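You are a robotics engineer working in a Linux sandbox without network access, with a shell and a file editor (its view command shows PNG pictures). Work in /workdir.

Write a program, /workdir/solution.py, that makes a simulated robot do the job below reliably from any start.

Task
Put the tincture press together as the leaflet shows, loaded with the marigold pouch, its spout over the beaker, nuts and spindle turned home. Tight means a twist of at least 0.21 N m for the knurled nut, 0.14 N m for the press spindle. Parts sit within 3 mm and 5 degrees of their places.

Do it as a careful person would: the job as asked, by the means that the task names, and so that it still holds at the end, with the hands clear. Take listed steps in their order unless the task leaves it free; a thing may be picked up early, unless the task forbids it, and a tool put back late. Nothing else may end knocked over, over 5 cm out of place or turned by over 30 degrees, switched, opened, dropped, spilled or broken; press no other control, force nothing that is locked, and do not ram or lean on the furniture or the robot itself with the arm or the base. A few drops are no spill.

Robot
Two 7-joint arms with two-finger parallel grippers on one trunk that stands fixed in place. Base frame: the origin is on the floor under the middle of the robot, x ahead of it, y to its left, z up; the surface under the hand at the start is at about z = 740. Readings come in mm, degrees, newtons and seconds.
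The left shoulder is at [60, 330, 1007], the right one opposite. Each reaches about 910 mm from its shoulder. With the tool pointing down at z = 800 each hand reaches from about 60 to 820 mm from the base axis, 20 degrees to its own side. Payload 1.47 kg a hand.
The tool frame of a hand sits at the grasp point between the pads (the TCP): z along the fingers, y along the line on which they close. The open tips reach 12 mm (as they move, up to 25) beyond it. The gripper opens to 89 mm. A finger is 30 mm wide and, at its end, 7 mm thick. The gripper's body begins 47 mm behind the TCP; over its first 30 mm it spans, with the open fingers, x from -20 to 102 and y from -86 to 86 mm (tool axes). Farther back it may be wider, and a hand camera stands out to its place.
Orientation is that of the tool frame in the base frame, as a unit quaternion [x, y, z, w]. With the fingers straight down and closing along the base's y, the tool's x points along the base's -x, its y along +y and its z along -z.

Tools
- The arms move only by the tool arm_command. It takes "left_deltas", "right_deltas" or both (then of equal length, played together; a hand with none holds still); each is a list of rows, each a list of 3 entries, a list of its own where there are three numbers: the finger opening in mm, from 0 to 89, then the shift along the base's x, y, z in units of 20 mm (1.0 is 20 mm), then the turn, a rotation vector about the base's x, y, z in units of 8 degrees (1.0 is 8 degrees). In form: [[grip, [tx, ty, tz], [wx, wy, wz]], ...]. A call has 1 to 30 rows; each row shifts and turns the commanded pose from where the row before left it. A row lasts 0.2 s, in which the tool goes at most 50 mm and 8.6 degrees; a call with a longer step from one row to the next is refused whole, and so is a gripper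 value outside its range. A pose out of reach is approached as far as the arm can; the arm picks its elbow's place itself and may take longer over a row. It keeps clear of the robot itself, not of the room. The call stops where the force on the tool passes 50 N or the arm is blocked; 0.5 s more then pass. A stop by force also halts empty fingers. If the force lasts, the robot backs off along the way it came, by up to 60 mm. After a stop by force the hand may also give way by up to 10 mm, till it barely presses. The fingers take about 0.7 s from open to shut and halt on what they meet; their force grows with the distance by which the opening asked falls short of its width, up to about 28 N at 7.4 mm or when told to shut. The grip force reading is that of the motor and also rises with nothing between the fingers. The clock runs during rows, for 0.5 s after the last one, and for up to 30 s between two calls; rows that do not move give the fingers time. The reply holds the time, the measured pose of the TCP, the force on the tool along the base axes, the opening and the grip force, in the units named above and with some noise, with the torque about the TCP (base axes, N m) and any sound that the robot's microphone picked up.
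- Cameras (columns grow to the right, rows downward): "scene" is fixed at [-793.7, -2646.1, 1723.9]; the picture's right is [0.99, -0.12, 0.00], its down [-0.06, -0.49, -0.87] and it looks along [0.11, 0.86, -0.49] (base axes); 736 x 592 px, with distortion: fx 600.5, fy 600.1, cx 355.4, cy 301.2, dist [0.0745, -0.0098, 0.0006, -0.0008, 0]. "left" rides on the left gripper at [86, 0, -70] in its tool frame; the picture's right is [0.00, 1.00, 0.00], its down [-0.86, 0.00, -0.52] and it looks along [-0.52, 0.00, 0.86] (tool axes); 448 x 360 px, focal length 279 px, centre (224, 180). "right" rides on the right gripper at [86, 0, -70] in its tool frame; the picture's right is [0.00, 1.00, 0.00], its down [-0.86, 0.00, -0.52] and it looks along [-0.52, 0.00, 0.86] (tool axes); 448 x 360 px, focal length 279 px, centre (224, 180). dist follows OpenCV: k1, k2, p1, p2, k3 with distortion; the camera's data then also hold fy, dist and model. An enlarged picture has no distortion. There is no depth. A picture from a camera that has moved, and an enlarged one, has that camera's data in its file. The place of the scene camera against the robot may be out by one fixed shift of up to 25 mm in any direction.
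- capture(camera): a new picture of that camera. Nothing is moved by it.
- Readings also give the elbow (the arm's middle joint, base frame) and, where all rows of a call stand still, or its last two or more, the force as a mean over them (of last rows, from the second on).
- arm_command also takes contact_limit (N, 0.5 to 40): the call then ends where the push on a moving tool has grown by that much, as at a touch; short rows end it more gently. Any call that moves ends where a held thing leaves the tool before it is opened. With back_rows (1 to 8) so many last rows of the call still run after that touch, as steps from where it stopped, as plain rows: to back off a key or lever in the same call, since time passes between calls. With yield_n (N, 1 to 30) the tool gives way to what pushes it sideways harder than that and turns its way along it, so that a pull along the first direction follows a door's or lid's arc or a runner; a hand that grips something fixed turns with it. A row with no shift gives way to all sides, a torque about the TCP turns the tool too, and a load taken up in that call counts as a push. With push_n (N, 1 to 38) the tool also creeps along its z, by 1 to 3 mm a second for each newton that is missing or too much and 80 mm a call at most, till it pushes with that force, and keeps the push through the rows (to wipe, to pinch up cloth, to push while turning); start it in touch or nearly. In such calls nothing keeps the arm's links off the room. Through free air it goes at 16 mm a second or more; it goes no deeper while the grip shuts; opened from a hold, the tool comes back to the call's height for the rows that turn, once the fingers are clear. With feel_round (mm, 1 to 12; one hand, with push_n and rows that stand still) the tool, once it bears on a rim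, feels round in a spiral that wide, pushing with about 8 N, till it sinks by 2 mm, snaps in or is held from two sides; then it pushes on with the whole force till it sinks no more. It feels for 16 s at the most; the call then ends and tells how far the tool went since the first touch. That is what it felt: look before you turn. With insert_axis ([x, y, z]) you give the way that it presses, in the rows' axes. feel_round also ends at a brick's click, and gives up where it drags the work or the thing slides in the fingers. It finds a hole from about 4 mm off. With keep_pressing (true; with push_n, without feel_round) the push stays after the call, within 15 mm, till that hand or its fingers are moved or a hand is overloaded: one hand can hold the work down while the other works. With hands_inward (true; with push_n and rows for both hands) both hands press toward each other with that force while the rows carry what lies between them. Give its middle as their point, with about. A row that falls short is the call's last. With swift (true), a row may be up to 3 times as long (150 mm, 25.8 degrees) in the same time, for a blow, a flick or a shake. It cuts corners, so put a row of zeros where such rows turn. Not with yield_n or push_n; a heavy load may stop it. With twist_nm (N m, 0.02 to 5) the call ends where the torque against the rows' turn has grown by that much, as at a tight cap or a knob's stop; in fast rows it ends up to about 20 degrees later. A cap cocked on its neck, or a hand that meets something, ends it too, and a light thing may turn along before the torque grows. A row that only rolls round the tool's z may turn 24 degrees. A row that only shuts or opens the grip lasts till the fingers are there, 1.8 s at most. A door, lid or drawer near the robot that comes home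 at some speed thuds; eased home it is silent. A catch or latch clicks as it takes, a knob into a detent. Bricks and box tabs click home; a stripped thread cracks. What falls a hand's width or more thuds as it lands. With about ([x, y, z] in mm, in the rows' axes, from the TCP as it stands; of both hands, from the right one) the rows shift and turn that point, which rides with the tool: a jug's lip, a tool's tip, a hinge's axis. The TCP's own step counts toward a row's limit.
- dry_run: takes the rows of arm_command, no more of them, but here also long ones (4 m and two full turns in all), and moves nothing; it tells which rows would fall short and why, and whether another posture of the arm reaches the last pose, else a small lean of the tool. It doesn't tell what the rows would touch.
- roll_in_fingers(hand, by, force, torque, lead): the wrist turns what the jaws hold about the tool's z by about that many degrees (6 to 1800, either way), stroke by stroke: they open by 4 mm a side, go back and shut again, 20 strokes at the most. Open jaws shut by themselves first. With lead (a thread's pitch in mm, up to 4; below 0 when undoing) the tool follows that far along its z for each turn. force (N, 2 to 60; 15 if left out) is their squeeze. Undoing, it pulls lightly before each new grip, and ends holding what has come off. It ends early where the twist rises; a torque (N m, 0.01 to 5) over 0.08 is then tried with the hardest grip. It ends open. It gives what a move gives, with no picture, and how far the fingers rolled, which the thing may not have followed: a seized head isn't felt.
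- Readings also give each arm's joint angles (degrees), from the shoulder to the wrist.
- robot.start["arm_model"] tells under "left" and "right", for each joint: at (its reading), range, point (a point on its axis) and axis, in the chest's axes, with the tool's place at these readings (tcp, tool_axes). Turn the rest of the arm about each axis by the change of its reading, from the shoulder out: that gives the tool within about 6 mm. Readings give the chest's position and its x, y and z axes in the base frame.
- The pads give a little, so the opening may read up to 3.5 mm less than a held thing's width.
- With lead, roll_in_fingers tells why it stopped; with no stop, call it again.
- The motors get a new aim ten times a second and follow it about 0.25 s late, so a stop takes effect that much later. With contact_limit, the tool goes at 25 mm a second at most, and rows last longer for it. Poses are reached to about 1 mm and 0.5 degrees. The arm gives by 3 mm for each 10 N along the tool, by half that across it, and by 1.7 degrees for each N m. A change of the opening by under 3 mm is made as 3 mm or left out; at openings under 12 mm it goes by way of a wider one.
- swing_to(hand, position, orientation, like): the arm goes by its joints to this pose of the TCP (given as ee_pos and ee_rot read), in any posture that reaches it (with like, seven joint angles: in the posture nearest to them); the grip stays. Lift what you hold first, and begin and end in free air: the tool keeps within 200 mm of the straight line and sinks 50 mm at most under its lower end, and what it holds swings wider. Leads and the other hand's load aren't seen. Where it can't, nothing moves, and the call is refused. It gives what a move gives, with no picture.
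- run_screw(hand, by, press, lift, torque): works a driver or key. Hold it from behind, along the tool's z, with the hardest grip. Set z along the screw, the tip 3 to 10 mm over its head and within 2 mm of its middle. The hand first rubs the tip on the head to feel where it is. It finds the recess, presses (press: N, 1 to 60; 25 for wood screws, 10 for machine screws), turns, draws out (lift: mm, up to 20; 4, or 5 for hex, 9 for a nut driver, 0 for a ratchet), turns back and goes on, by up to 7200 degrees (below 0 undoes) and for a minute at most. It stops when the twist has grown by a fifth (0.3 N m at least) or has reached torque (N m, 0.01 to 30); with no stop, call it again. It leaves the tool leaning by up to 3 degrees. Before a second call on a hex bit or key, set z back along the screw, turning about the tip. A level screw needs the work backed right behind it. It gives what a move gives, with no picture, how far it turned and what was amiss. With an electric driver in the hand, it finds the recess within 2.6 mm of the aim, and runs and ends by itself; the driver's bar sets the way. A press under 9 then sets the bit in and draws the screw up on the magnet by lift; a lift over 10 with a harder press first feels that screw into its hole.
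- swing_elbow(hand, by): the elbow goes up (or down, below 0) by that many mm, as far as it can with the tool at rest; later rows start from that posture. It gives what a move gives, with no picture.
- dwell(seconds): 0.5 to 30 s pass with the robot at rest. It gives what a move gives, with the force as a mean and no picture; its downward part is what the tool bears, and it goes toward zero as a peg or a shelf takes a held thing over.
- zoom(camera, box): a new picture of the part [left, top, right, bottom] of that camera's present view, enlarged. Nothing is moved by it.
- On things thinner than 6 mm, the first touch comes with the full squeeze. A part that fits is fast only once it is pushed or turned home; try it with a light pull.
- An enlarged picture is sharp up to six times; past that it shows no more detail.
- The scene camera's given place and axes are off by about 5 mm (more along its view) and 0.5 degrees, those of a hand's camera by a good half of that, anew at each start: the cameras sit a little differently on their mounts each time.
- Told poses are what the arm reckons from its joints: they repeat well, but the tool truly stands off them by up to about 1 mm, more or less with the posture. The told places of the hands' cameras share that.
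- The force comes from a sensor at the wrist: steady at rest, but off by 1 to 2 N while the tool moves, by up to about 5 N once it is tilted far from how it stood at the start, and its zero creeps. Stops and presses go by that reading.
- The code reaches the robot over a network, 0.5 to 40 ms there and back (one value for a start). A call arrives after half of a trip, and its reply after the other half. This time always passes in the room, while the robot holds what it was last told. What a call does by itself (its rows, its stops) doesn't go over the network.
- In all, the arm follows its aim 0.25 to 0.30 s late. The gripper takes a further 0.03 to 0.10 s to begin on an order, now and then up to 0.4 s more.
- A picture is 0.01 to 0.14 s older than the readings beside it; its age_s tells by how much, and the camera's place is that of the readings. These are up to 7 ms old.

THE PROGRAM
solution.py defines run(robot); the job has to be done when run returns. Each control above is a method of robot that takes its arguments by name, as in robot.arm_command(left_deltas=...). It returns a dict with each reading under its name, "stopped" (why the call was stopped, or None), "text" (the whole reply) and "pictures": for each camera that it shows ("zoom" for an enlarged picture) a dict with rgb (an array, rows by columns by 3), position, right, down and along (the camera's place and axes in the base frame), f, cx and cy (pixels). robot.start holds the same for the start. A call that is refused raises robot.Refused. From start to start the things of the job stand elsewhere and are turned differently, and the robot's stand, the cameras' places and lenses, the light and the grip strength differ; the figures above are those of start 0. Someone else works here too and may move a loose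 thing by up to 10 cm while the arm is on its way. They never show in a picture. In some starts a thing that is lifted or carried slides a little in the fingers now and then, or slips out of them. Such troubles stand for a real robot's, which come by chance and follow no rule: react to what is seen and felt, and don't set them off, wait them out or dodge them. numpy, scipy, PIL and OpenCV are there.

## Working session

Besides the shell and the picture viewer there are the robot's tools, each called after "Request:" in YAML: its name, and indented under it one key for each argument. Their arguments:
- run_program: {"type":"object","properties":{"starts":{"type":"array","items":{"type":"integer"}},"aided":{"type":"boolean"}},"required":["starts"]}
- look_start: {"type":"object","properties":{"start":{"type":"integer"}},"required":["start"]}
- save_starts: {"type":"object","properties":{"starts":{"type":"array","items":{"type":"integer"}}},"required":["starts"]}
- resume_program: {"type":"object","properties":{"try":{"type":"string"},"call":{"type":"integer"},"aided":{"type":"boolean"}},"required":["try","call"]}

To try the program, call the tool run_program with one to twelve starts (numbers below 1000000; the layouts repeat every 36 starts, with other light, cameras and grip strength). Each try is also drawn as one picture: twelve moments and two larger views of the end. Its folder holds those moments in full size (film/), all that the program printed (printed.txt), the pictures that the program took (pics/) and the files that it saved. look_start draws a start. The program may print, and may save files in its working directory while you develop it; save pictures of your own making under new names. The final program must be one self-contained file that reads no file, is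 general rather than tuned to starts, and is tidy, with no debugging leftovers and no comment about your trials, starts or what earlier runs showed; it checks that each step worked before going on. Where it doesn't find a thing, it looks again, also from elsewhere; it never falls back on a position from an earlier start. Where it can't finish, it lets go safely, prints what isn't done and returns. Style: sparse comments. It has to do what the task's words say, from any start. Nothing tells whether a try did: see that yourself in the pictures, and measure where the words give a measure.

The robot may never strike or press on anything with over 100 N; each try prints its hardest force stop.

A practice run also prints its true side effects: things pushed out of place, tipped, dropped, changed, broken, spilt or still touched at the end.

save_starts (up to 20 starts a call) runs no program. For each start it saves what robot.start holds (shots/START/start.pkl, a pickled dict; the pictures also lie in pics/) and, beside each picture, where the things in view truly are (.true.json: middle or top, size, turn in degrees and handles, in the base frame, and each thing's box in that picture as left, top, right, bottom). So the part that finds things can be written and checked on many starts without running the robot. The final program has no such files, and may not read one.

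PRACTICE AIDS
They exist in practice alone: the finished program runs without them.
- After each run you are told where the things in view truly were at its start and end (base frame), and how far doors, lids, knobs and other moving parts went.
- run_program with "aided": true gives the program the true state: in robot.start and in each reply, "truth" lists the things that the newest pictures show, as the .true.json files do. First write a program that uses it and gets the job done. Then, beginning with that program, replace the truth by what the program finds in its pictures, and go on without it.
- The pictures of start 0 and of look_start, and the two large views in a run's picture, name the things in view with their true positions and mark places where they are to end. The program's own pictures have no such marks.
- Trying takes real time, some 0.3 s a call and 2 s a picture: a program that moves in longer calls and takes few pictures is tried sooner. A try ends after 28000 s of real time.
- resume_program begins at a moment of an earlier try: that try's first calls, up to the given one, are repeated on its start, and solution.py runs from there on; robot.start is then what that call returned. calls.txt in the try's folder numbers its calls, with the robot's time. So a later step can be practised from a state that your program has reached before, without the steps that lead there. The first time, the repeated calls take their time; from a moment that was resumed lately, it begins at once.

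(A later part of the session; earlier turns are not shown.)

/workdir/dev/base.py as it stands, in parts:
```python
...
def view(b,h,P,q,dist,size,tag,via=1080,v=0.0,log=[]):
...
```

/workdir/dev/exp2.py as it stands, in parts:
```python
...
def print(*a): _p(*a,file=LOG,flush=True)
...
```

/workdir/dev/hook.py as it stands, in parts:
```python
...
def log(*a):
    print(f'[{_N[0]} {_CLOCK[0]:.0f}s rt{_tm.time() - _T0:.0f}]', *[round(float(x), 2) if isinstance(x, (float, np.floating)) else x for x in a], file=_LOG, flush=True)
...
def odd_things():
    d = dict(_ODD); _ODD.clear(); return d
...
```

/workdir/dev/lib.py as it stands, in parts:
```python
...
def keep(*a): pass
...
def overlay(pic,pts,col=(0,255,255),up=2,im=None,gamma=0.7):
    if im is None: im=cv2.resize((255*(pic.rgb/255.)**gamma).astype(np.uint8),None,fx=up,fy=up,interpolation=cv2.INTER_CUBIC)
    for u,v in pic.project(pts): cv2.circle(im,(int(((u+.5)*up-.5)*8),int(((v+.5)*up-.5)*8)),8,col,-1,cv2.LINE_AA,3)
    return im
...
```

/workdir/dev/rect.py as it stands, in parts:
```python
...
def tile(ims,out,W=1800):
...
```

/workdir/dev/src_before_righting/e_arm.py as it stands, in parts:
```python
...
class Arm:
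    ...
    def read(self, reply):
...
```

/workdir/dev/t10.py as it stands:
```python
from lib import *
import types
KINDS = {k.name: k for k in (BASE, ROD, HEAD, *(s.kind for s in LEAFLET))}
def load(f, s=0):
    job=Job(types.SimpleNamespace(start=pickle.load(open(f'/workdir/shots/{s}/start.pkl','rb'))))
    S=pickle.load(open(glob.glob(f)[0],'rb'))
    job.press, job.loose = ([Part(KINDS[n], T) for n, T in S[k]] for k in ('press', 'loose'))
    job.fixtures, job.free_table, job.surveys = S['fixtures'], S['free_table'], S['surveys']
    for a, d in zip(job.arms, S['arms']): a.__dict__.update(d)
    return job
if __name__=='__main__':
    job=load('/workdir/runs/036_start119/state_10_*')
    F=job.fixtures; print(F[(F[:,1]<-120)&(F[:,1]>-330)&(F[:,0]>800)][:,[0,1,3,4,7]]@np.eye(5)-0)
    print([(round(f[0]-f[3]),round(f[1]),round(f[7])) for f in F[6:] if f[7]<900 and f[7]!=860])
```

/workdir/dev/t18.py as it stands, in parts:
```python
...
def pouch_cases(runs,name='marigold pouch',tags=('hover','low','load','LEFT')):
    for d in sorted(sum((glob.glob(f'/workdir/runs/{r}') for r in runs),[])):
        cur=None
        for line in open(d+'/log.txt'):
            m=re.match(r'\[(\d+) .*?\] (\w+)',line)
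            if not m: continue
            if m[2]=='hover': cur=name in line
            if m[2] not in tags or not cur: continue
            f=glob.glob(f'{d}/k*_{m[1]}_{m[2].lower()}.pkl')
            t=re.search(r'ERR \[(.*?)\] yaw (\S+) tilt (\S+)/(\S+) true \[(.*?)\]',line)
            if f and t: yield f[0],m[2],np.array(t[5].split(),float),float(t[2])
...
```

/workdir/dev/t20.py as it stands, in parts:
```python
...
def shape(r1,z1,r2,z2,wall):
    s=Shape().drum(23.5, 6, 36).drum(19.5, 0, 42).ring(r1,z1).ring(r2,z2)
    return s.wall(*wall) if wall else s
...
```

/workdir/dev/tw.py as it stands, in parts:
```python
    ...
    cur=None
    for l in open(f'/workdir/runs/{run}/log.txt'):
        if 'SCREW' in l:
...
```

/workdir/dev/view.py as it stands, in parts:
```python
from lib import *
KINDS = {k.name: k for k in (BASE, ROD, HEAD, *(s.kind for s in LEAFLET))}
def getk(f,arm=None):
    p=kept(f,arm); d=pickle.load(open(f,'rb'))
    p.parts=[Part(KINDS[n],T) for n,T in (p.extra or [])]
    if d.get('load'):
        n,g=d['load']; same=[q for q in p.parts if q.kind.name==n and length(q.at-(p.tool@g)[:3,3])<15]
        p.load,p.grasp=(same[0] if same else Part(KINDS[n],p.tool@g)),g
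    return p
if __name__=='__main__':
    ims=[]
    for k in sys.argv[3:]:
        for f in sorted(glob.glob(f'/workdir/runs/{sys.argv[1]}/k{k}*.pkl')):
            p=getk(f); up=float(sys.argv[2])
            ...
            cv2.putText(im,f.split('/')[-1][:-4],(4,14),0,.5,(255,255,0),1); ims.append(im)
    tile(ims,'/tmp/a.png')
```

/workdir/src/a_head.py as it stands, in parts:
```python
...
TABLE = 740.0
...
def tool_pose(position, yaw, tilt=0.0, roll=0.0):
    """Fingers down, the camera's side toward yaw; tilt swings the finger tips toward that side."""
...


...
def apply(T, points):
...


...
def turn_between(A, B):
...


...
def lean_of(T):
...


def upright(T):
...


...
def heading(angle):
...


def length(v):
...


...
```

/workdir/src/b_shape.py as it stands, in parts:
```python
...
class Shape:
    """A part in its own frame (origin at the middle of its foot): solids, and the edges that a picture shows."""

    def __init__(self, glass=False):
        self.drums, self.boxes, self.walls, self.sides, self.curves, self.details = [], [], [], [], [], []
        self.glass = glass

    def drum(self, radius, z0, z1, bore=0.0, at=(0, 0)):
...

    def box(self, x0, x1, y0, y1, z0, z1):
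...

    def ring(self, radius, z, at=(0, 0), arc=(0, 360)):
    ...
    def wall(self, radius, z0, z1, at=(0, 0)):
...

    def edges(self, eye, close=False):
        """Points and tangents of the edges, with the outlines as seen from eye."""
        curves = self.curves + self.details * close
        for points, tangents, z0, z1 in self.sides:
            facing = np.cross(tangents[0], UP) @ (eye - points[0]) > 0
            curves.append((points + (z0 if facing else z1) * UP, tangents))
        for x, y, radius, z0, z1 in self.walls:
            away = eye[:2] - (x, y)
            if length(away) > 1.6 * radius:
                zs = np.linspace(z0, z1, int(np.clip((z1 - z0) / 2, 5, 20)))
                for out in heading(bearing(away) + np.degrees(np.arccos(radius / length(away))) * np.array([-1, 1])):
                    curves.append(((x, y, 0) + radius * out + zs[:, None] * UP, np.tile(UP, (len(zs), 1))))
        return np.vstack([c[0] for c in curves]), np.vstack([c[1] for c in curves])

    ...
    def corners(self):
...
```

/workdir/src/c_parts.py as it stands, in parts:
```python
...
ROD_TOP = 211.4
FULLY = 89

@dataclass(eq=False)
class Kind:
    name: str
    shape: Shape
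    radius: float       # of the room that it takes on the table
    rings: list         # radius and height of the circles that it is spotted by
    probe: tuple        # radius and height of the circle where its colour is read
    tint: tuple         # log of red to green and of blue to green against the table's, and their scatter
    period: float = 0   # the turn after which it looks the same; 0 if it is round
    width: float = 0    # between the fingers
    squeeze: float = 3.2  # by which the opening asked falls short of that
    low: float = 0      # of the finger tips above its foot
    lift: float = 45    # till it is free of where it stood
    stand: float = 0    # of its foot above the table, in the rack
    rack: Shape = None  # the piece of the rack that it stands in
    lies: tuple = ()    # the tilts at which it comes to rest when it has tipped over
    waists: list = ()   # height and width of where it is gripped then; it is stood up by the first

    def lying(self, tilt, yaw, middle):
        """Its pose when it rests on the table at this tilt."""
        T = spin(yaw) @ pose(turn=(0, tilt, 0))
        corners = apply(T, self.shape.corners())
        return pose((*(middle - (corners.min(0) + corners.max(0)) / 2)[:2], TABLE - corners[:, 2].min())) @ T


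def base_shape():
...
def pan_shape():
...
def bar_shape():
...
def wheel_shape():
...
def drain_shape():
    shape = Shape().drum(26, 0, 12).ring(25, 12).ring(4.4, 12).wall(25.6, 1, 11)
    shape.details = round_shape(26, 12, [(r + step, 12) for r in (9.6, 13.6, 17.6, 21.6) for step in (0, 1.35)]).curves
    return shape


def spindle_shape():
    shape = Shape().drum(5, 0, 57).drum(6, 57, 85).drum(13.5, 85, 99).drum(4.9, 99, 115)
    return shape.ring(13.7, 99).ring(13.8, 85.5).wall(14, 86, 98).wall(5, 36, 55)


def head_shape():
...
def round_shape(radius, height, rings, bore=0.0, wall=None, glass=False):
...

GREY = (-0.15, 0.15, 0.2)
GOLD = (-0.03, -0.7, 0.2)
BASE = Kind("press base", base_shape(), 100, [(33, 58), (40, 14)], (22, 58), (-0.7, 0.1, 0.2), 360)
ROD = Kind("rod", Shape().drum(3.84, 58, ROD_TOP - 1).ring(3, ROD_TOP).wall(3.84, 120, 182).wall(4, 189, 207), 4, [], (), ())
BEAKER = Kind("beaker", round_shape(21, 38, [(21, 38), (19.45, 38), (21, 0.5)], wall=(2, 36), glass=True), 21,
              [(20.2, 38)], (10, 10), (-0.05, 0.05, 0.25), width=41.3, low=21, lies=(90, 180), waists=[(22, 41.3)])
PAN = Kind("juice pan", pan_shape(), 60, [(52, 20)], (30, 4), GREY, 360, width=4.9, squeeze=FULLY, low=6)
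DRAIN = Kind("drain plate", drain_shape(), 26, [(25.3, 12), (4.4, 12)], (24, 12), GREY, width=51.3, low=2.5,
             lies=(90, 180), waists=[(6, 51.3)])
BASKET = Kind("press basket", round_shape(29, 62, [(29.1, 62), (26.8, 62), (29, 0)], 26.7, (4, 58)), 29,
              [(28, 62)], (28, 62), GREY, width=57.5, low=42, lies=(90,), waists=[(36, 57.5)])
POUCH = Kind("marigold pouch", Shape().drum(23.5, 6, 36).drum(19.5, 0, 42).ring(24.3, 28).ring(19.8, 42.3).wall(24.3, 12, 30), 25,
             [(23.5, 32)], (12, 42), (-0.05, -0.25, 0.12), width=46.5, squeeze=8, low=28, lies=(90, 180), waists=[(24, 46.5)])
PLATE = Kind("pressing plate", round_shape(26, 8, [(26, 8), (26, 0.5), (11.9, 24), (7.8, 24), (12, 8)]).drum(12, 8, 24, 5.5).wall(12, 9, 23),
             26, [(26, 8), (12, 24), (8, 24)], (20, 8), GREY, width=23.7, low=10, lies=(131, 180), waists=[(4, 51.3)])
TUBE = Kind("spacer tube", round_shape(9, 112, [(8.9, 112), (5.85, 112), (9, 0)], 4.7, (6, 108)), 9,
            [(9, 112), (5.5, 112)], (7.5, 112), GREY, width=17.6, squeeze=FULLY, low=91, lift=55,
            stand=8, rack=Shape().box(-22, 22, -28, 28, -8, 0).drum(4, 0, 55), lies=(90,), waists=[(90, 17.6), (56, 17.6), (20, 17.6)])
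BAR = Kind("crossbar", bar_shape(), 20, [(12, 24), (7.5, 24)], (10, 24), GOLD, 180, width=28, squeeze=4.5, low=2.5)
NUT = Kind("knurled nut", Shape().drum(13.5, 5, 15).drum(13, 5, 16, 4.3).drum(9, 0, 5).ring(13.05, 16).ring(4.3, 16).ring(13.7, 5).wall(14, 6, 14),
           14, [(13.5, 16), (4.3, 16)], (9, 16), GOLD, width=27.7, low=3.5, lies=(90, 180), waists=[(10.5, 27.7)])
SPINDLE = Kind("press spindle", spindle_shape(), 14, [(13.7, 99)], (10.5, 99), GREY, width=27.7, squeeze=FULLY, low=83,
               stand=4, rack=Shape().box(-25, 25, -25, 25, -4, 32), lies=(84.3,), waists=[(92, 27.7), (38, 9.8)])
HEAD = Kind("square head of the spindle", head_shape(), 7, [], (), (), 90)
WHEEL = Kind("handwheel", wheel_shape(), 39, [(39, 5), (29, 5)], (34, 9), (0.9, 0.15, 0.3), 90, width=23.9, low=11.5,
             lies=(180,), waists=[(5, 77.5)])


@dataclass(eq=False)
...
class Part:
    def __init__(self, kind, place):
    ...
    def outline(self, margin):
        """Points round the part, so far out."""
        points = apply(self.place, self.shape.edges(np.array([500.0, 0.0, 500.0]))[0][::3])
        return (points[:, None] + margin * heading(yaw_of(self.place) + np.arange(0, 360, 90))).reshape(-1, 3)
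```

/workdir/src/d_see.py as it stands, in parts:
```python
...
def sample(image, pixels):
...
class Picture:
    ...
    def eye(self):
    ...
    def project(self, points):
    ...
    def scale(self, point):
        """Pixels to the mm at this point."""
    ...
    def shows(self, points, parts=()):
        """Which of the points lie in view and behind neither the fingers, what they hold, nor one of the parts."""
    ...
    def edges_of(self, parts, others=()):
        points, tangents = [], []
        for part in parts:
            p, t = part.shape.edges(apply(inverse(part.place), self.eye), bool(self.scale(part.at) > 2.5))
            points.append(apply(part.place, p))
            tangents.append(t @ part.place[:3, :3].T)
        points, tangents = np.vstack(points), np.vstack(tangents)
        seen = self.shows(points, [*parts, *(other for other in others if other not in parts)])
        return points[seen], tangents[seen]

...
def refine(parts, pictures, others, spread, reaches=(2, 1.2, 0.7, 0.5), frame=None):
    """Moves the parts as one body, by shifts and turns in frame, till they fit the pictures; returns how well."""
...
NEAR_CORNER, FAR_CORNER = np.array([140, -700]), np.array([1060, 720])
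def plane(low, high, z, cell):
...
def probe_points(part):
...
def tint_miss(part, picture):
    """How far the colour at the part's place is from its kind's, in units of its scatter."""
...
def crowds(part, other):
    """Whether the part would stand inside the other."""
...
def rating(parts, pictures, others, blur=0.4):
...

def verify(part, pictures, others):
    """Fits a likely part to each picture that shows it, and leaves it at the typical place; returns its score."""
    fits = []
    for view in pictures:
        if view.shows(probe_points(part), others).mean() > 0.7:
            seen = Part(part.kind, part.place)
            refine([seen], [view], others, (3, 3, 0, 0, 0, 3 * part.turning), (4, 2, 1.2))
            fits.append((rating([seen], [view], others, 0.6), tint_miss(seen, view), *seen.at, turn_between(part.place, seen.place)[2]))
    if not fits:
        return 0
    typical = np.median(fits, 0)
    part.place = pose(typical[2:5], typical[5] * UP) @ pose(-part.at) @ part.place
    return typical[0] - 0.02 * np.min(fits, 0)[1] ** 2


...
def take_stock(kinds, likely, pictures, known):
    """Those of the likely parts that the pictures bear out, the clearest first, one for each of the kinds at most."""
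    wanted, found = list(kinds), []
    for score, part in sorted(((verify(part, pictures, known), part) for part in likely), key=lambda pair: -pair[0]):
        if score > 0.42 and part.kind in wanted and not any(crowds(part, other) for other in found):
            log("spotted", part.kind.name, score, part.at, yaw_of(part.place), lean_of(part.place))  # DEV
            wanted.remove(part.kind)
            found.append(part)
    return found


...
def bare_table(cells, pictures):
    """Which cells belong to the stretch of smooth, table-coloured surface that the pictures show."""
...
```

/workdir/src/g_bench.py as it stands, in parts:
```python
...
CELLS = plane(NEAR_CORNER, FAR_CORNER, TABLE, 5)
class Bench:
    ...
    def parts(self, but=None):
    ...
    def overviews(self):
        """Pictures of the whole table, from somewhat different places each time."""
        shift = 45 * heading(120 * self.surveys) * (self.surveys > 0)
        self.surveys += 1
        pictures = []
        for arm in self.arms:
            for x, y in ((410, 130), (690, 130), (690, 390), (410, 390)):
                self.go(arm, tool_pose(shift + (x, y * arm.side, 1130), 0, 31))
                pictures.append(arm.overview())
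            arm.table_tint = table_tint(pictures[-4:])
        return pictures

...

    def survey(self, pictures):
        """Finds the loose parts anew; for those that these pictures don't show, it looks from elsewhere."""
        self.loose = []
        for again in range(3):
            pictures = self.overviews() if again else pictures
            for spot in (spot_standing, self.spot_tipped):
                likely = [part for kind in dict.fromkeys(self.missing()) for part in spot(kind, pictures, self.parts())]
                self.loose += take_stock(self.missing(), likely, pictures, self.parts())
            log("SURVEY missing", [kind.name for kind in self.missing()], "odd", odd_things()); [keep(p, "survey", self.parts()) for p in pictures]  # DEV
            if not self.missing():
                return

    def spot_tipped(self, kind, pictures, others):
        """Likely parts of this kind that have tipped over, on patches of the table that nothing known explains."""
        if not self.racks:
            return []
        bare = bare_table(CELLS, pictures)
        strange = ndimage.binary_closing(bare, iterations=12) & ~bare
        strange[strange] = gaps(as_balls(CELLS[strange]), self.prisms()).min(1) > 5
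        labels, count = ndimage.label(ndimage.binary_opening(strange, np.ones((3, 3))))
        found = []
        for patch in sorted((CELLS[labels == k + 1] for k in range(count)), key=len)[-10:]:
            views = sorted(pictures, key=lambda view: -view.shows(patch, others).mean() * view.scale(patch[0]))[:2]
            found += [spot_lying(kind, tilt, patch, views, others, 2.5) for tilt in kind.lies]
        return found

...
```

```bash
cd /workdir/dev && cat > t22.py <<'EOF'
from view import *
import t10,re,ast
def rounds(run):
    d=glob.glob(f'/workdir/runs/{run}')[0]
    for line in open(d+'/log.txt'):
        m=re.match(r'\[(\d+) .*?\] SURVEY missing (\[.*?\]) odd (.*)',line)
        if m: yield d,int(m[1]),ast.literal_eval(m[2]),ast.literal_eval(m[3])
def pics(d,call):
    P=[]
    for f in sorted(glob.glob(f'{d}/k*_{call}_survey.pkl'))[:8]:
        p=getk(f); P.append(p)
    return P
def job_of(d):
    f=sorted(glob.glob(d+'/state_*'))[0]; job=t10.load(f); S=pickle.load(open(f,'rb'))
    job.racks=[Part(KINDS[n],T) for n,T in S['racks']]; return job
def ortho(P,cell=2):
    pts=plane(NEAR_CORNER,FAR_CORNER,TABLE,cell); best=np.zeros(pts.shape[:2]); im=np.zeros((*pts.shape[:2],3),np.uint8)
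    for p in P:
        flat=pts.reshape(-1,3); w=(p.shows(flat)/length(flat-p.eye)).reshape(best.shape); c=sample(p.rgb,p.project(pts)); k=w>best; im[k]=c[k]; best[k]=w[k]
    return im
if __name__=='__main__':
    ims=[]
    for a in sys.argv[1:]:
        s,call=a.split(':'); d=f'/workdir/runs/042_start{s}'; P=pics(d,int(call)); im=(255*(ortho(P)/255)**.7).astype(np.uint8)
        bare=bare_table(CELLS,P); m=cv2.resize(bare.astype(np.uint8),im.shape[1::-1],interpolation=cv2.INTER_NEAREST)
        cs,_=cv2.findContours(m,cv2.RETR_LIST,cv2.CHAIN_APPROX_NONE); cv2.drawContours(im,cs,-1,(255,0,255),1)
        im=np.ascontiguousarray(im[::-1,::-1][60:]); cv2.putText(im,a,(4,14),0,.5,(255,255,0),1); ims.append(im)
    tile(ims,'/tmp/a.png',2) if 0 else cv2.imwrite('/tmp/a.png',np.vstack([np.hstack(ims[k:k+2]) for k in range(0,len(ims),2)])[...,::-1])
EOF
python t22.py 19:260 27:399 20:398 17:1125 24:518 20:925
```

```text
(no output)
```

View /tmp/a.png

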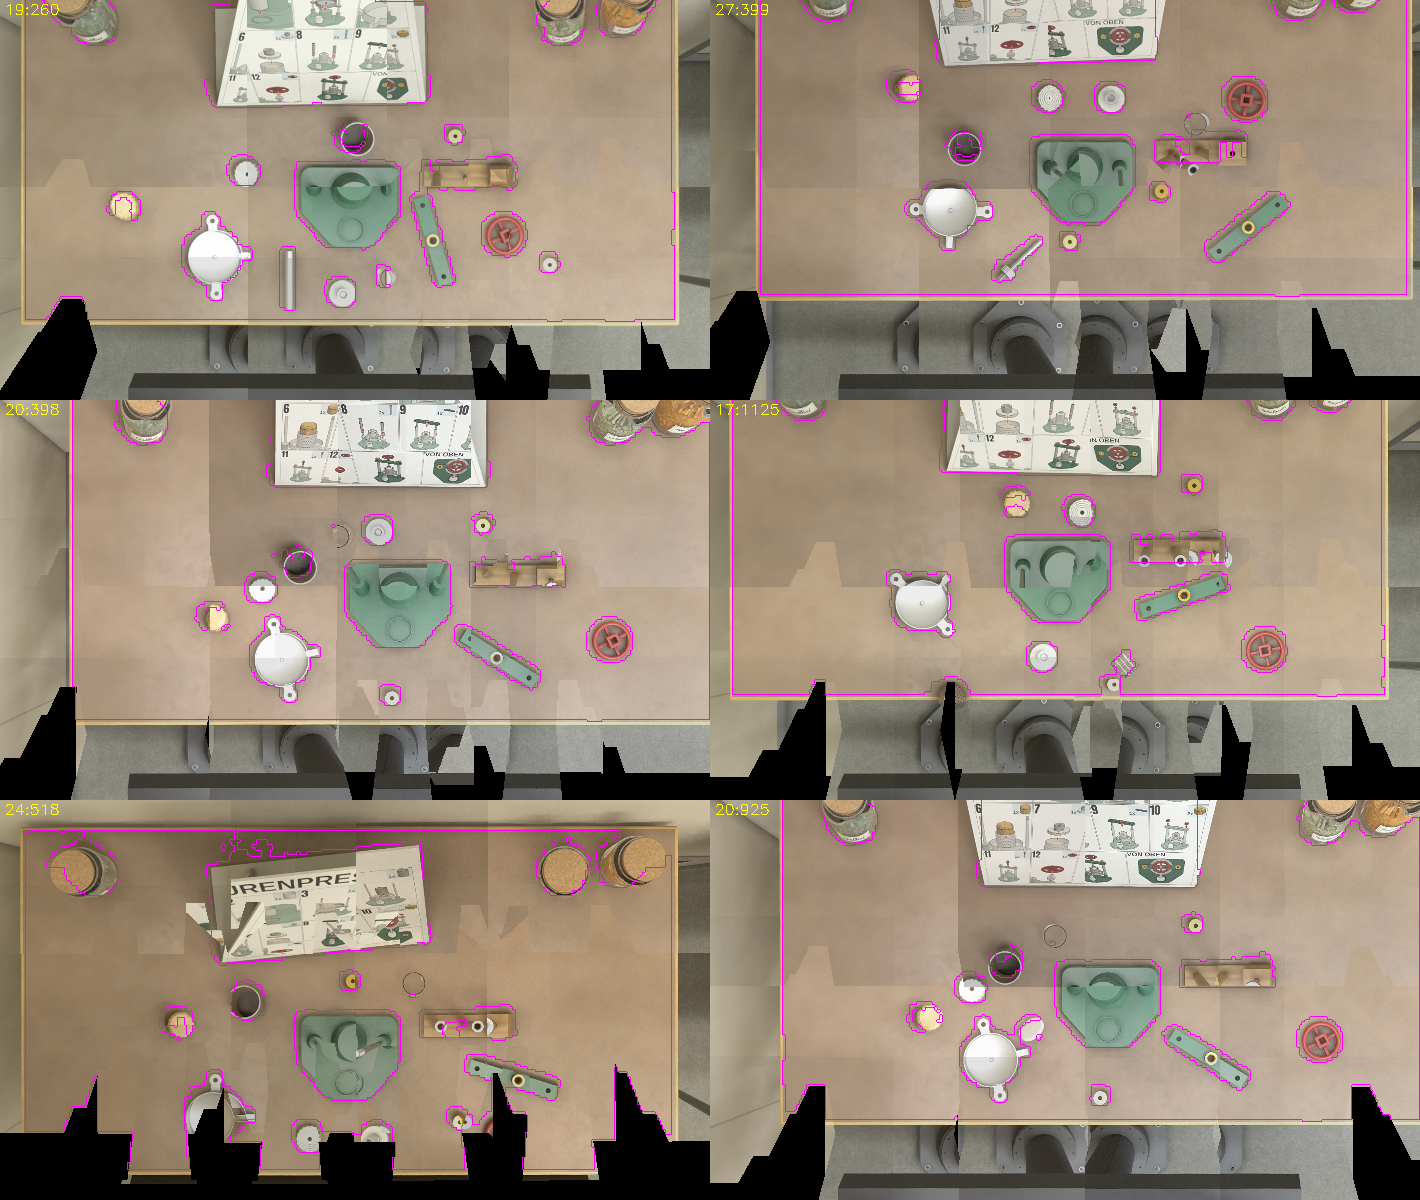

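```bash
cd /workdir/dev && cat > t23.py <<'EOF'
from view import *
ims=[]
for a in sys.argv[2:]:
    s,call,tag=a.split(':'); f=glob.glob(f'/workdir/runs/{s if "_" in s else "042_start"+s}/k*_{call}_{tag}.pkl')[0]
    p=getk(f); im=overlay(p,p.edges_of(p.parts)[0][::int(sys.argv[1])] if int(sys.argv[1]) else np.zeros((0,3)),up=1.05); cv2.putText(im,a,(4,14),0,.5,(255,255,0),1); ims.append(im)
tile(ims,'/tmp/a.png')
EOF
python t23.py 0 20:405:hover 20:690:hover 20:929:hover 4:743:hover 4:755:hover 4:423:hover 24:309:hover 27:685:hover 19:1578:hover
```

```text
(no output)
```

View /tmp/a.png

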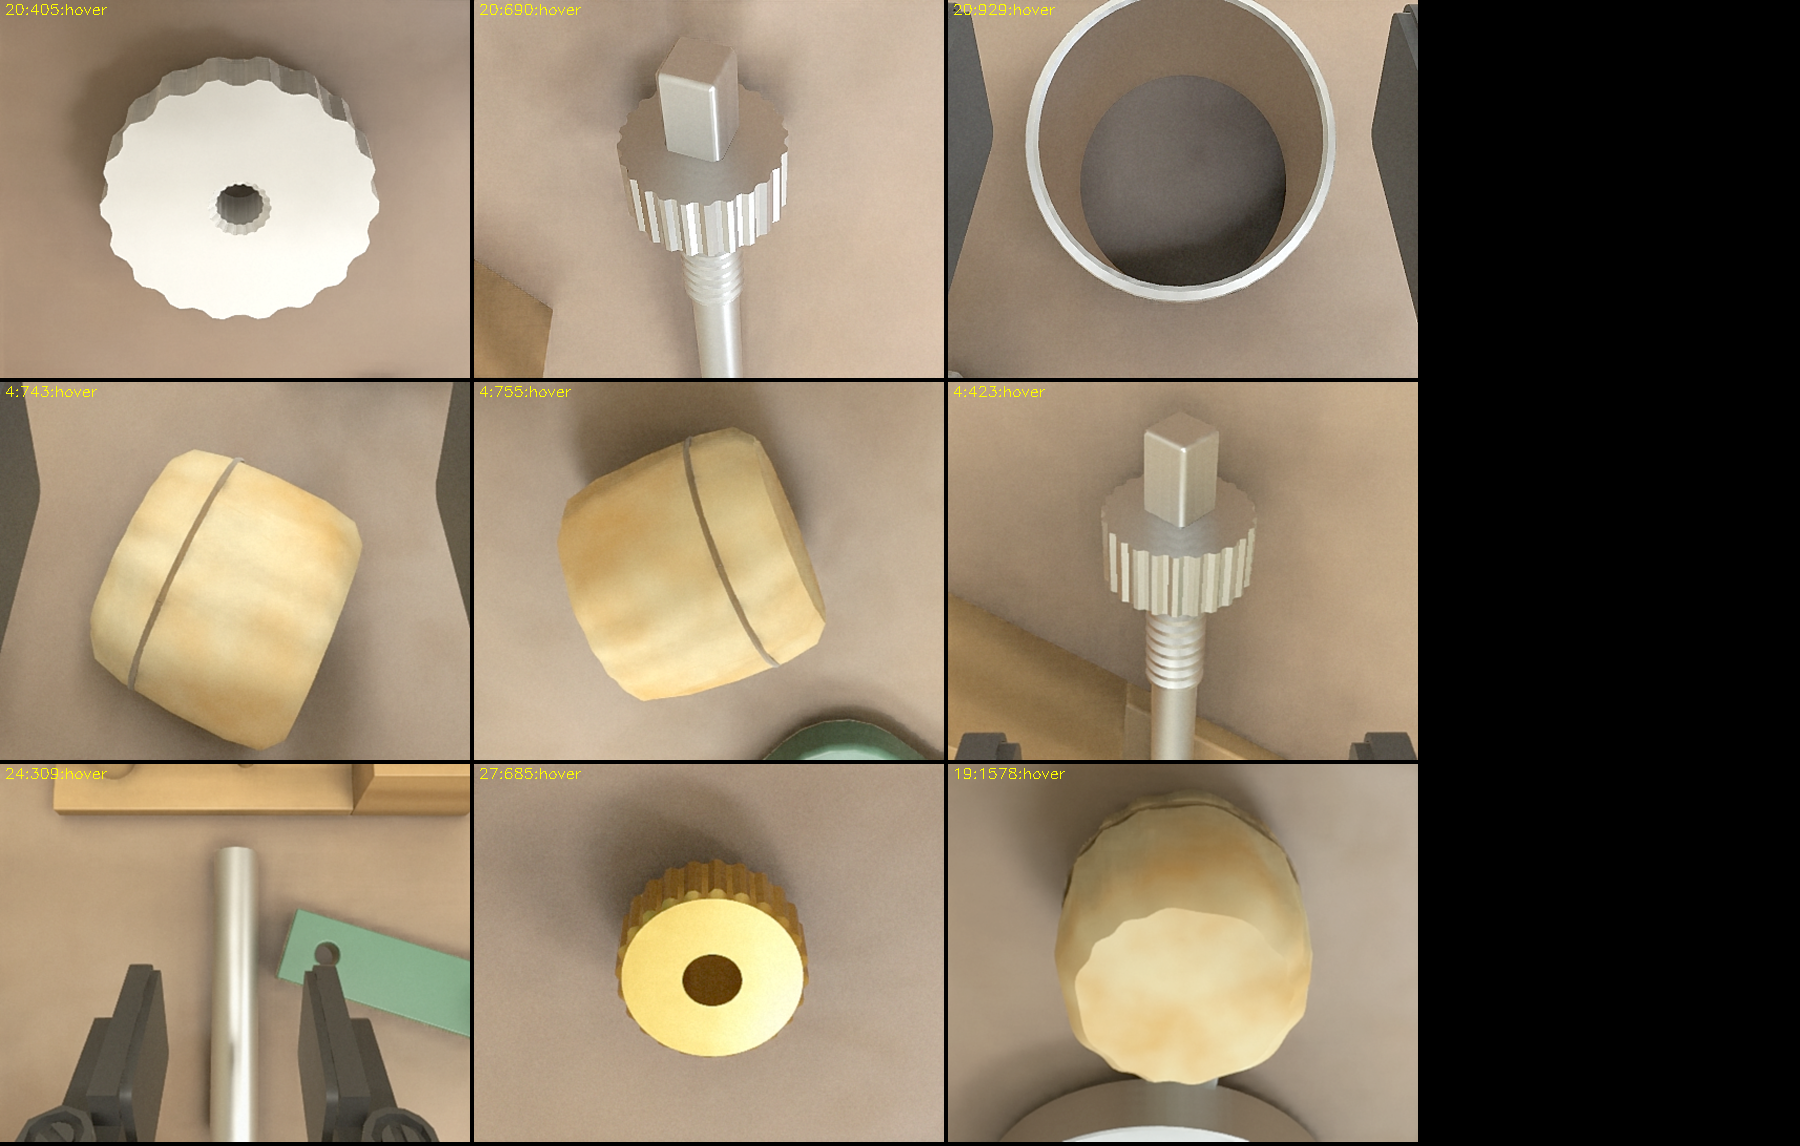

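```bash
cd /workdir && python - <<'EOF'
import re
def sub(f, a, b):
    s=open(f).read(); assert s.count(a)==1, (f,a,s.count(a))
    open(f,'w').write(s.replace(a,b))
B='src/b_shape.py'
sub(B,'''    def __init__(self, glass=False):
        self.drums, self.boxes, self.walls, self.sides, self.curves, self.details = [], [], [], [], [], []
        self.glass = glass
''','''    def __init__(self, glass=False, details=None, beneath=None):
        self.drums, self.boxes, self.walls, self.sides, self.curves = [], [], [], [], []
        self.glass, self.details, self.beneath = glass, details, beneath
''')
sub(B,'''    def edges(self, eye, close=False):
        """Points and tangents of the edges, with the outlines as seen from eye."""
        curves = self.curves + self.details * close
''','''    def edges(self, eye, close=False, tipped=False):
        """Points and tangents of the edges as seen from eye; some show only from close by, or when it has tipped over."""
        curves = self.curves + [more.edges(eye) for more, shown in ((self.details, close), (self.beneath, tipped)) if more and shown]
''')
C='src/c_parts.py'
sub(C,'''    shape = Shape().drum(26, 0, 12).ring(25, 12).ring(4.4, 12).wall(25.6, 1, 11)
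    shape.details = round_shape(26, 12, [(r + step, 12) for r in (9.6, 13.6, 17.6, 21.6) for step in (0, 1.35)]).curves
    return shape
''','''    grooves = round_shape(26, 12, [(r + step, 12) for r in (9.6, 13.6, 17.6, 21.6) for step in (0, 1.35)])
    shape = Shape(details=grooves, beneath=Shape().ring(25.3, 0).ring(5.5, 0))
    return shape.drum(26, 0, 12).ring(25, 12).ring(4.4, 12).wall(25.6, 1, 11)


def pouch_shape():
    shape = Shape(beneath=Shape().ring(19.8, 0)).drum(23.5, 6, 36).drum(19.5, 0, 42)
    return shape.ring(24.3, 28).ring(19.8, 42.3).wall(24.3, 12, 30)


def plate_shape():
    shape = round_shape(26, 8, [(26, 8), (26, 0.5), (11.9, 24), (7.8, 24), (12, 8)])
    return shape.drum(12, 8, 24, 5.5).wall(12, 9, 23)


def nut_shape():
    shape = Shape(beneath=Shape().ring(8.8, 0).ring(4.3, 0)).drum(13.5, 5, 15).drum(13, 5, 16, 4.3).drum(9, 0, 5)
    return shape.ring(13.05, 16).ring(4.3, 16).ring(13.7, 5).wall(14, 6, 14)
''')
sub(C,"    shape = Shape().drum(5, 0, 57).drum(6, 57, 85).drum(13.5, 85, 99).drum(4.9, 99, 115)\n",
"    shape = Shape(beneath=Shape().ring(5, 0.5).wall(5, 2, 34).wall(6, 59, 83))\n    shape.drum(5, 0, 57).drum(6, 57, 85).drum(13.5, 85, 99).drum(4.9, 99, 115)\n")
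s=open(C).read()
a=s.index('GREY = ('); b=s.index('@dataclass(eq=False)\nclass Step')
s=s[:a]+'''GREY = (-0.15, 0.15, 0.2)
GOLD = (-0.03, -0.7, 0.2)
BASE = Kind("press base", base_shape(), 100, [(33, 58), (40, 14)], (22, 58), (-0.7, 0.1, 0.2), 360)
ROD = Kind("rod", Shape().drum(3.84, 58, ROD_TOP - 1).ring(3, ROD_TOP).wall(3.84, 120, 182).wall(4, 189, 207))
BEAKER = Kind("beaker", round_shape(21, 38, [(21, 38), (19.45, 38), (21, 0.5)], wall=(2, 36), glass=True), 21,
              [(20.2, 38)], (10, 10), (-0.05, 0.05, 0.25), width=41.3, low=21, lies=(90,), waists=[(22, 41.3)])
PAN = Kind("juice pan", pan_shape(), 60, [(52, 20)], (30, 4), GREY, 360, width=4.9, squeeze=FULLY, low=6)
DRAIN = Kind("drain plate", drain_shape(), 26, [(25.3, 12), (4.4, 12)], (24, 12), GREY,
             width=51.3, low=2.5, lies=(90, 180), waists=[(6, 51.3)])
BASKET = Kind("press basket", round_shape(29, 62, [(29.1, 62), (26.8, 62), (29, 0)], 26.7, (4, 58)), 29,
              [(28, 62)], (28, 62), GREY, width=57.5, low=42, lies=(90,), waists=[(36, 57.5)])
POUCH = Kind("marigold pouch", pouch_shape(), 25, [(23.5, 32)], (12, 42), (-0.05, -0.25, 0.12),
             width=46.5, squeeze=8, low=28, lies=(90,), waists=[(22, 46.5)])
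PLATE = Kind("pressing plate", plate_shape(), 26, [(26, 8), (12, 24), (8, 24)], (20, 8), GREY,
             width=23.7, low=10, lies=(131, 180), waists=[(4, 51.3)])
TUBE = Kind("spacer tube", round_shape(9, 112, [(8.9, 112), (5.85, 112), (9, 0)], 4.7, (6, 108)), 9,
            [(9, 112), (5.5, 112)], (7.5, 112), GREY, width=17.6, squeeze=FULLY, low=91, lift=55, stand=8,
            rack=Shape().box(-22, 22, -28, 28, -8, 0).drum(4, 0, 55), lies=(90,), waists=[(90, 17.6), (56, 17.6), (20, 17.6)])
BAR = Kind("crossbar", bar_shape(), 20, [(12, 24), (7.5, 24)], (10, 24), GOLD, 180, width=28, squeeze=4.5, low=2.5)
NUT = Kind("knurled nut", nut_shape(), 14, [(13.5, 16), (4.3, 16)], (9, 16), GOLD,
           width=27.7, low=3.5, lies=(90, 180), waists=[(10.5, 27.7)])
SPINDLE = Kind("press spindle", spindle_shape(), 14, [(13.7, 99)], (10.5, 99), GREY, width=27.7, squeeze=FULLY, low=83, stand=4,
               rack=Shape().box(-25, 25, -25, 25, -4, 32), lies=(84.3,), waists=[(92, 27.7), (38, 9.8)])
HEAD = Kind("square head of the spindle", head_shape(), period=90)
WHEEL = Kind("handwheel", wheel_shape(), 39, [(39, 5), (29, 5)], (34, 9), (0.9, 0.15, 0.3), 90, width=23.9, low=11.5)


'''+s[b:]
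s=s.replace('''    radius: float       # of the room that it takes on the table
    rings: list         # radius and height of the circles that it is spotted by
    probe: tuple        # radius and height of the circle where its colour is read
    tint: tuple         # log''','''    radius: float = 0   # of the room that it takes on the table
    rings: list = ()    # radius and height of the circles that it is spotted by
    probe: tuple = ()   # radius and height of the circle where its colour is read
    tint: tuple = ()    # log''')
s=s.replace('''        points = apply(self.place, self.shape.edges(np.array([500.0, 0.0, 500.0]))[0][::3])
''','''        points = apply(self.place, self.shape.edges(np.array([500.0, 0.0, 500.0]), tipped=not upright(self.place))[0][::3])
''')
open(C,'w').write(s)
D='src/d_see.py'
sub(D,"bool(self.scale(part.at) > 2.5))","self.scale(part.at) > 2.5, not upright(part.place))")
sub(D,'''        if score > 0.42 and part.kind in wanted and not any(crowds(part, other) for other in found):''','''        if score > 0.42 and part.kind in wanted and not any(crowds(part, other) for other in known + found):''')
G='src/g_bench.py'
s=open(G).read()
a=s.index('    def survey(self'); b=s.index('    def spot_tipped')
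s=s[:a]+'''    def survey(self, pictures):
        """Checks the loose parts and finds the missing ones; for those that these pictures don't show, it looks from elsewhere."""
        self.loose = [part for part in self.loose if not views_of(part, pictures, self.parts(but=part))
                      or verify(part, pictures, self.parts(but=part)) > 0.5]
        for again in range(3):
            if self.missing():
                pictures = self.overviews() if again else pictures
                likely = [part for kind in dict.fromkeys(self.missing()) for spot in (spot_standing, self.spot_tipped)
                          for part in spot(kind, pictures, self.parts())]
                self.loose += take_stock(self.missing(), likely, pictures, self.parts())
                log("SURVEY missing", [kind.name for kind in self.missing()], "odd", odd_things()); [keep(p, "survey", self.parts()) for p in pictures]  # DEV

'''+s[b:]
s=s.replace("shift = 45 * heading(120 * self.surveys) * (self.surveys > 0)","shift = [(0, 0, 0), (-20, 45, 0), (-20, -45, 0), (-50, 0, 0)][self.surveys % 4]")
s=s.replace("tool_pose(shift + (x, y * arm.side, 1130), 0, 31)","tool_pose(np.add(shift, (x, y * arm.side, 1130)), 0, 31)")
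open(G,'w').write(s)
sub(D,'''def verify(part, pictures, others):''','''def views_of(part, pictures, others):
    return [view for view in pictures if view.shows(probe_points(part), others).mean() > 0.7]


def verify(part, pictures, others):''')
sub(D,'''    for view in pictures:
        if view.shows(probe_points(part), others).mean() > 0.7:
            seen = Part(part.kind, part.place)
            refine([seen], [view], others, (3, 3, 0, 0, 0, 3 * part.turning), (4, 2, 1.2))
            fits.append((rating([seen], [view], others, 0.6), tint_miss(seen, view), *seen.at, turn_between(part.place, seen.place)[2]))
''','''    for view in views_of(part, pictures, others):
        seen = Part(part.kind, part.place)
        refine([seen], [view], others, (3, 3, 0, 0, 0, 3 * part.turning), (4, 2, 1.2))
        fits.append((rating([seen], [view], others, 0.6), tint_miss(seen, view), *seen.at, turn_between(part.place, seen.place)[2]))
''')
EOF
cd dev; cat > t24.py <<'EOF'
from t22 import *
import lib,time
def mid(part): c=part.shape.corners(); return apply(part.place,(c.min(0)+c.max(0))/2)
def cases(run):
    for d0 in sorted(glob.glob(f'/workdir/runs/{run}')):
        for d,call,missing,odd in rounds(d0.split('/')[-1]):
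            for name,(centre,tilt,yaw) in odd.items():
                k=next(k for k in KINDS.values() if k.name in name)
                if centre[2]<785 and tilt>20 and k.lies and not (tilt>170 and k in (POUCH,TUBE)): yield d,call,k,np.array(centre),tilt,yaw
if __name__=='__main__':
    seen={}
    for d,call,k,centre,tilt,yaw in cases(sys.argv[1]):
        key=(d,k,tuple(centre)); seen[key]=seen.get(key,0)+1
        if seen[key]>2 or (len(sys.argv)>2 and not any(n in k.name for n in sys.argv[2].split(','))): continue
        job=job_of(d); P=pics(d,call)
        job.loose=[p for p in P[0].parts[3:] if not (p.kind is k and (k.name not in('spacer tube','knurled nut') or length(mid(p)-centre)<40))]
        t0=time.process_time(); L=[]
        for spot in (spot_standing,job.spot_tipped):
            for part in spot(k,P,job.parts()):
                sc=verify(part,P,job.parts())
                if not any(crowds(part,o) for o in job.parts()): L.append((sc,length(mid(part)-centre),lean_of(part.place),part))
        L.sort(key=lambda l:-l[0])
        near=[l for l in L if l[1]<15 and abs(l[2]-tilt)<25]; 
        print(d[-7:],call,k.name[-7:],centre.astype(int),tilt,'OK ' if near and L[0] is near[0] and L[0][0]>.42 else 'BAD','true:',[f'{l[0]:.2f} e{(mid(l[3])-centre).round(1)} t{l[2]:.0f}' for l in near[:1]],'false:',[f'{l[0]:.2f} d{l[1]:.0f} t{l[2]:.0f}' for l in L if l not in near][:2],f'{time.process_time()-t0:.0f}s',flush=True)
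EOF
(timeout 550 python t24.py "042*" tube,beaker,pouch,basket > /tmp/o1 2>&1 & timeout 550 python t24.py "042*" spindle,plate,nut > /tmp/o2 2>&1; wait); cat /tmp/o1 /tmp/o2
```

```text
_start0 180 er tube [ 538 -386  748] 90 OK  true: ['0.44 e[-3.5  1.4  1. ] t90'] false: ['0.18 d665 t0', '0.17 d435 t0'] 2s
_start0 262 er tube [381  20 748] 90 BAD true: ['0.41 e[-1.9 -0.3  1. ] t90'] false: ['0.18 d245 t0', '0.16 d110 t0'] 2s
_start0 322 er tube [381  20 748] 90 OK  true: ['0.51 e[-0.8  0.   1. ] t90'] false: ['0.18 d286 t0', '0.18 d108 t0'] 1s
_start0 403 er tube [380  20 748] 90 OK  true: ['0.50 e[-0. -0.  1.] t90'] false: ['0.18 d262 t0', '0.18 d97 t0'] 2s
start17 180 er tube [ 505 -349  748] 90 OK  true: ['0.55 e[-0.3  4.2  1. ] t90'] false: ['0.31 d345 t0', '0.07 d718 t0'] 1s
start17 260 er tube [460 140 748] 90 OK  true: ['0.54 e[0.7 4.8 1. ] t90'] false: ['0.19 d210 t0', '0.07 d140 t0'] 1s
start17 330 er tube [471 198 748] 90 BAD true: ['0.40 e[-1.8  6.4  1. ] t90'] false: ['0.33 d252 t0', '0.15 d60 t0'] 1s
start17 392 er tube [471 198 748] 90 BAD true: ['0.41 e[-0.2  2.6  1. ] t90'] false: ['0.31 d252 t0', '0.27 d105 t0'] 1s
start17 1125 beaker [ 412 -114  761] 90 BAD true: ['0.36 e[ 1.6 -0.9  0. ] t90'] false: ['0.07 d492 t0', '0.00 d241 t0'] 1s
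start17 1186 beaker [ 412 -114  761] 90 BAD true: ['0.28 e[-1.   2.8  0. ] t90'] false: ['0.00 d222 t0', '0.00 d460 t0'] 2s
start19 180 er tube [ 465 -194  748] 90 BAD true: [] false: ['0.22 d466 t0', '0.15 d220 t0'] 1s
start19 260 er tube [380 140 748] 90 BAD true: ['0.35 e[ 4.7 -1.1  1. ] t90'] false: ['0.13 d330 t90', '0.07 d205 t0'] 2s
start19 320 er tube [380 140 748] 90 BAD true: ['0.38 e[ 4.1 -0.8  1. ] t90'] false: ['0.16 d220 t0', '0.15 d352 t0'] 2s
start19 459  basket [472 197 769] 90 BAD true: [] false: ['0.36 d396 t0', '0.17 d79 t90'] 3s
start19 519  basket [472 197 769] 90 BAD true: ['0.26 e[ 3.8 12.9  0. ] t90'] false: ['0.03 d155 t0', '0.01 d485 t90'] 2s
start19 596  basket [666 476 781] 30 BAD true: [] false: ['0.79 d22 t0', '0.01 d714 t0'] 1s
start20 179 er tube [ 511 -352  748] 90 BAD true: ['0.39 e[-0.9 -2.   1. ] t90'] false: ['0.32 d370 t0', '0.14 d206 t0'] 2s
start20 240 er tube [ 511 -352  748] 90 OK  true: ['0.43 e[-0.3 -1.2  1. ] t90'] false: ['0.19 d357 t0', '0.19 d495 t90'] 2s
start24 181 er tube [ 391 -206  748] 90 BAD true: [] false: ['0.34 d18 t90', '0.17 d424 t0'] 2s
start24 243 er tube [ 391 -206  748] 90 BAD true: [] false: ['0.36 d18 t90', '0.15 d449 t0'] 2s
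_start4 180 er tube [ 605 -142  748] 90 OK  true: ['0.53 e[-0.1 -1.5  1. ] t90'] false: ['0.24 d329 t90', '0.19 d508 t0'] 3s
_start4 736 d pouch [571 224 763] 90 OK  true: ['0.43 e[2.9 0.2 0.5] t90'] false: ['0.33 d4 t0', '0.23 d10 t0'] 3s
_start4 829 d pouch [577 301 763] 90 OK  true: ['0.59 e[-0.6  0.   0.5] t90'] false: ['0.33 d5 t0', '0.32 d4 t0'] 3s
_start4 901 d pouch [580 301 763] 90 OK  true: ['0.58 e[-0.1  0.4  0.5] t90'] false: ['0.37 d9 t0', '0.36 d4 t0'] 2s
_start4 962 d pouch [580 301 763] 90 OK  true: ['0.59 e[-0.4  1.4  0.5] t90'] false: ['0.44 d5 t0', '0.00 d295 t90'] 3s
_start6 179 er tube [ 656 -221  753] 95 OK  true: ['0.47 e[ 4.1  1.3 -4. ] t90'] false: ['0.25 d91 t90', '0.17 d289 t0'] 3s
_start6 255 er tube [ 656 -221  753] 95 OK  true: ['0.46 e[ 3.5  1.1 -4. ] t90'] false: ['0.41 d76 t90', '0.17 d509 t90'] 3s
_start6 489 d pouch [493 229 763] 90 OK  true: ['0.59 e[ 0.4 -0.5  0.5] t90'] false: ['0.46 d4 t0', '0.44 d7 t0'] 4s
_start6 550 d pouch [493 229 763] 90 OK  true: ['0.45 e[ 2.4 -2.9  0.5] t90'] false: ['0.44 d3 t0', '0.24 d568 t0'] 3s
_start0 627 spindle [ 544 -301  751] 84 OK  true: ['0.61 e[-1.2 -0.6 -0.3] t84'] false: ['0.01 d510 t0', '0.01 d408 t0'] 2s
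_start0 703 spindle [ 544 -301  751] 84 OK  true: ['0.51 e[-1.5 -0.6 -0.3] t84'] false: ['0.44 d282 t0', '0.12 d835 t84'] 2s
start17 692 spindle [ 690 -232  751] 84 BAD true: ['0.35 e[ 2.3 -2.6 -0.3] t84'] false: ['0.22 d360 t0', '0.01 d369 t0'] 1s
start17 752 spindle [ 690 -232  751] 84 BAD true: ['0.26 e[ 1.3 -2.8 -0.3] t84'] false: ['0.31 d103 t0', '0.21 d429 t0'] 2s
start17 966 spindle [ 671 -420  751] 84 OK  true: ['0.52 e[ 1.5  0.  -0.3] t84'] false: ['0.30 d183 t0', '0.21 d584 t0'] 1s
start19 692 spindle [ 524 -286  751] 84 OK  true: ['0.52 e[-1.2  0.4 -0.3] t84'] false: ['0.35 d460 t84', '0.19 d464 t0'] 3s
start19 753 spindle [ 524 -286  751] 84 OK  true: ['0.47 e[-1.2 -0.  -0.3] t84'] false: ['0.17 d322 t84', '0.16 d652 t0'] 2s
start19 833 spindle [ 500 -420  751] 84 OK  true: ['0.53 e[-0.2  0.5 -0.3] t84'] false: ['0.24 d271 t0', '0.04 d534 t0'] 2s
start19 910 spindle [ 487 -417  751] 84 OK  true: ['0.51 e[-1.9  1.5 -0.3] t84'] false: ['0.34 d573 t84', '0.21 d563 t0'] 3s
start19 971 spindle [ 487 -417  751] 84 OK  true: ['0.49 e[-1.5 -2.7 -0.3] t84'] false: ['0.00 d183 t0', '0.00 d296 t0'] 1s
start19 1048 spindle [ 505 -351  751] 84 OK  true: ['0.48 e[-1.3  0.9 -0.3] t84'] false: ['0.30 d515 t84', '0.26 d221 t0'] 2s
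start19 1109 spindle [ 505 -351  751] 84 OK  true: ['0.48 e[-1.2  0.6 -0.3] t84'] false: ['0.34 d514 t84', '0.18 d512 t0'] 3s
start20 683 spindle [ 558 -446  751] 84 OK  true: ['0.51 e[ 1.6  1.2 -0.3] t84'] false: ['0.15 d395 t0', '0.05 d441 t0'] 2s
start20 760 spindle [ 558 -446  751] 84 OK  true: ['0.51 e[ 2.1  1.  -0.3] t84'] false: ['0.22 d413 t0', '0.18 d402 t0'] 3s
start20 925 g plate [473  73 756] 131 BAD true: [] false: ['0.12 d438 t0', '0.08 d31 t131'] 2s
start20 997 g plate [473  73 756] 131 BAD true: [] false: ['0.36 d355 t0', '0.25 d578 t0'] 2s
start24 718 spindle [ 423 -114  756] 93 OK  true: ['0.43 e[-2.5 -1.8 -5.3] t84'] false: ['0.28 d192 t84', '0.23 d123 t0'] 3s
start24 780 spindle [ 423 -114  756] 93 BAD true: ['0.33 e[-4.9 -5.5 -5.3] t84'] false: ['0.06 d502 t0', '0.06 d236 t0'] 3s
start24 919 spindle [ 621 -295  751] 84 OK  true: ['0.48 e[-0.9  0.8 -0.3] t84'] false: ['0.21 d371 t0', '0.05 d640 t84'] 3s
start24 980 spindle [ 621 -295  751] 84 OK  true: ['0.52 e[-0.7  0.4 -0.3] t84'] false: ['0.46 d306 t0', '0.05 d233 t0'] 3s
start27 319 spindle [ 718 -316  751] 84 OK  true: ['0.53 e[ 0.7  0.3 -0.3] t84'] false: ['0.29 d388 t0', '0.28 d429 t0'] 2s
start27 399 spindle [419 100 751] 84 OK  true: ['0.52 e[ 0.5  0.3 -0.3] t84'] false: ['0.19 d350 t0', '0.06 d357 t0'] 2s
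start27 460 spindle [419 100 751] 84 OK  true: ['0.60 e[-0.5  0.5 -0.3] t84'] false: ['0.03 d443 t84', '0.00 d455 t0'] 2s
start27 678 led nut [444  70 762] 90 BAD true: [] false: ['0.78 d27 t0', '0.65 d28 t180'] 2s
_start4 417 spindle [ 498 -204  754] 89 BAD true: [] false: ['0.27 d357 t0', '0.23 d279 t0'] 3s
_start4 579 spindle [ 496 -205  753] 89 BAD true: [] false: ['0.20 d517 t0', '0.15 d300 t0'] 3s
_start6 351 spindle [ 670 -340  763] 103 BAD true: [] false: ['0.45 d435 t0', '0.31 d126 t84'] 3s
_start6 412 spindle [ 670 -340  763] 103 BAD true: [] false: ['0.43 d448 t0', '0.37 d119 t84'] 3s
```

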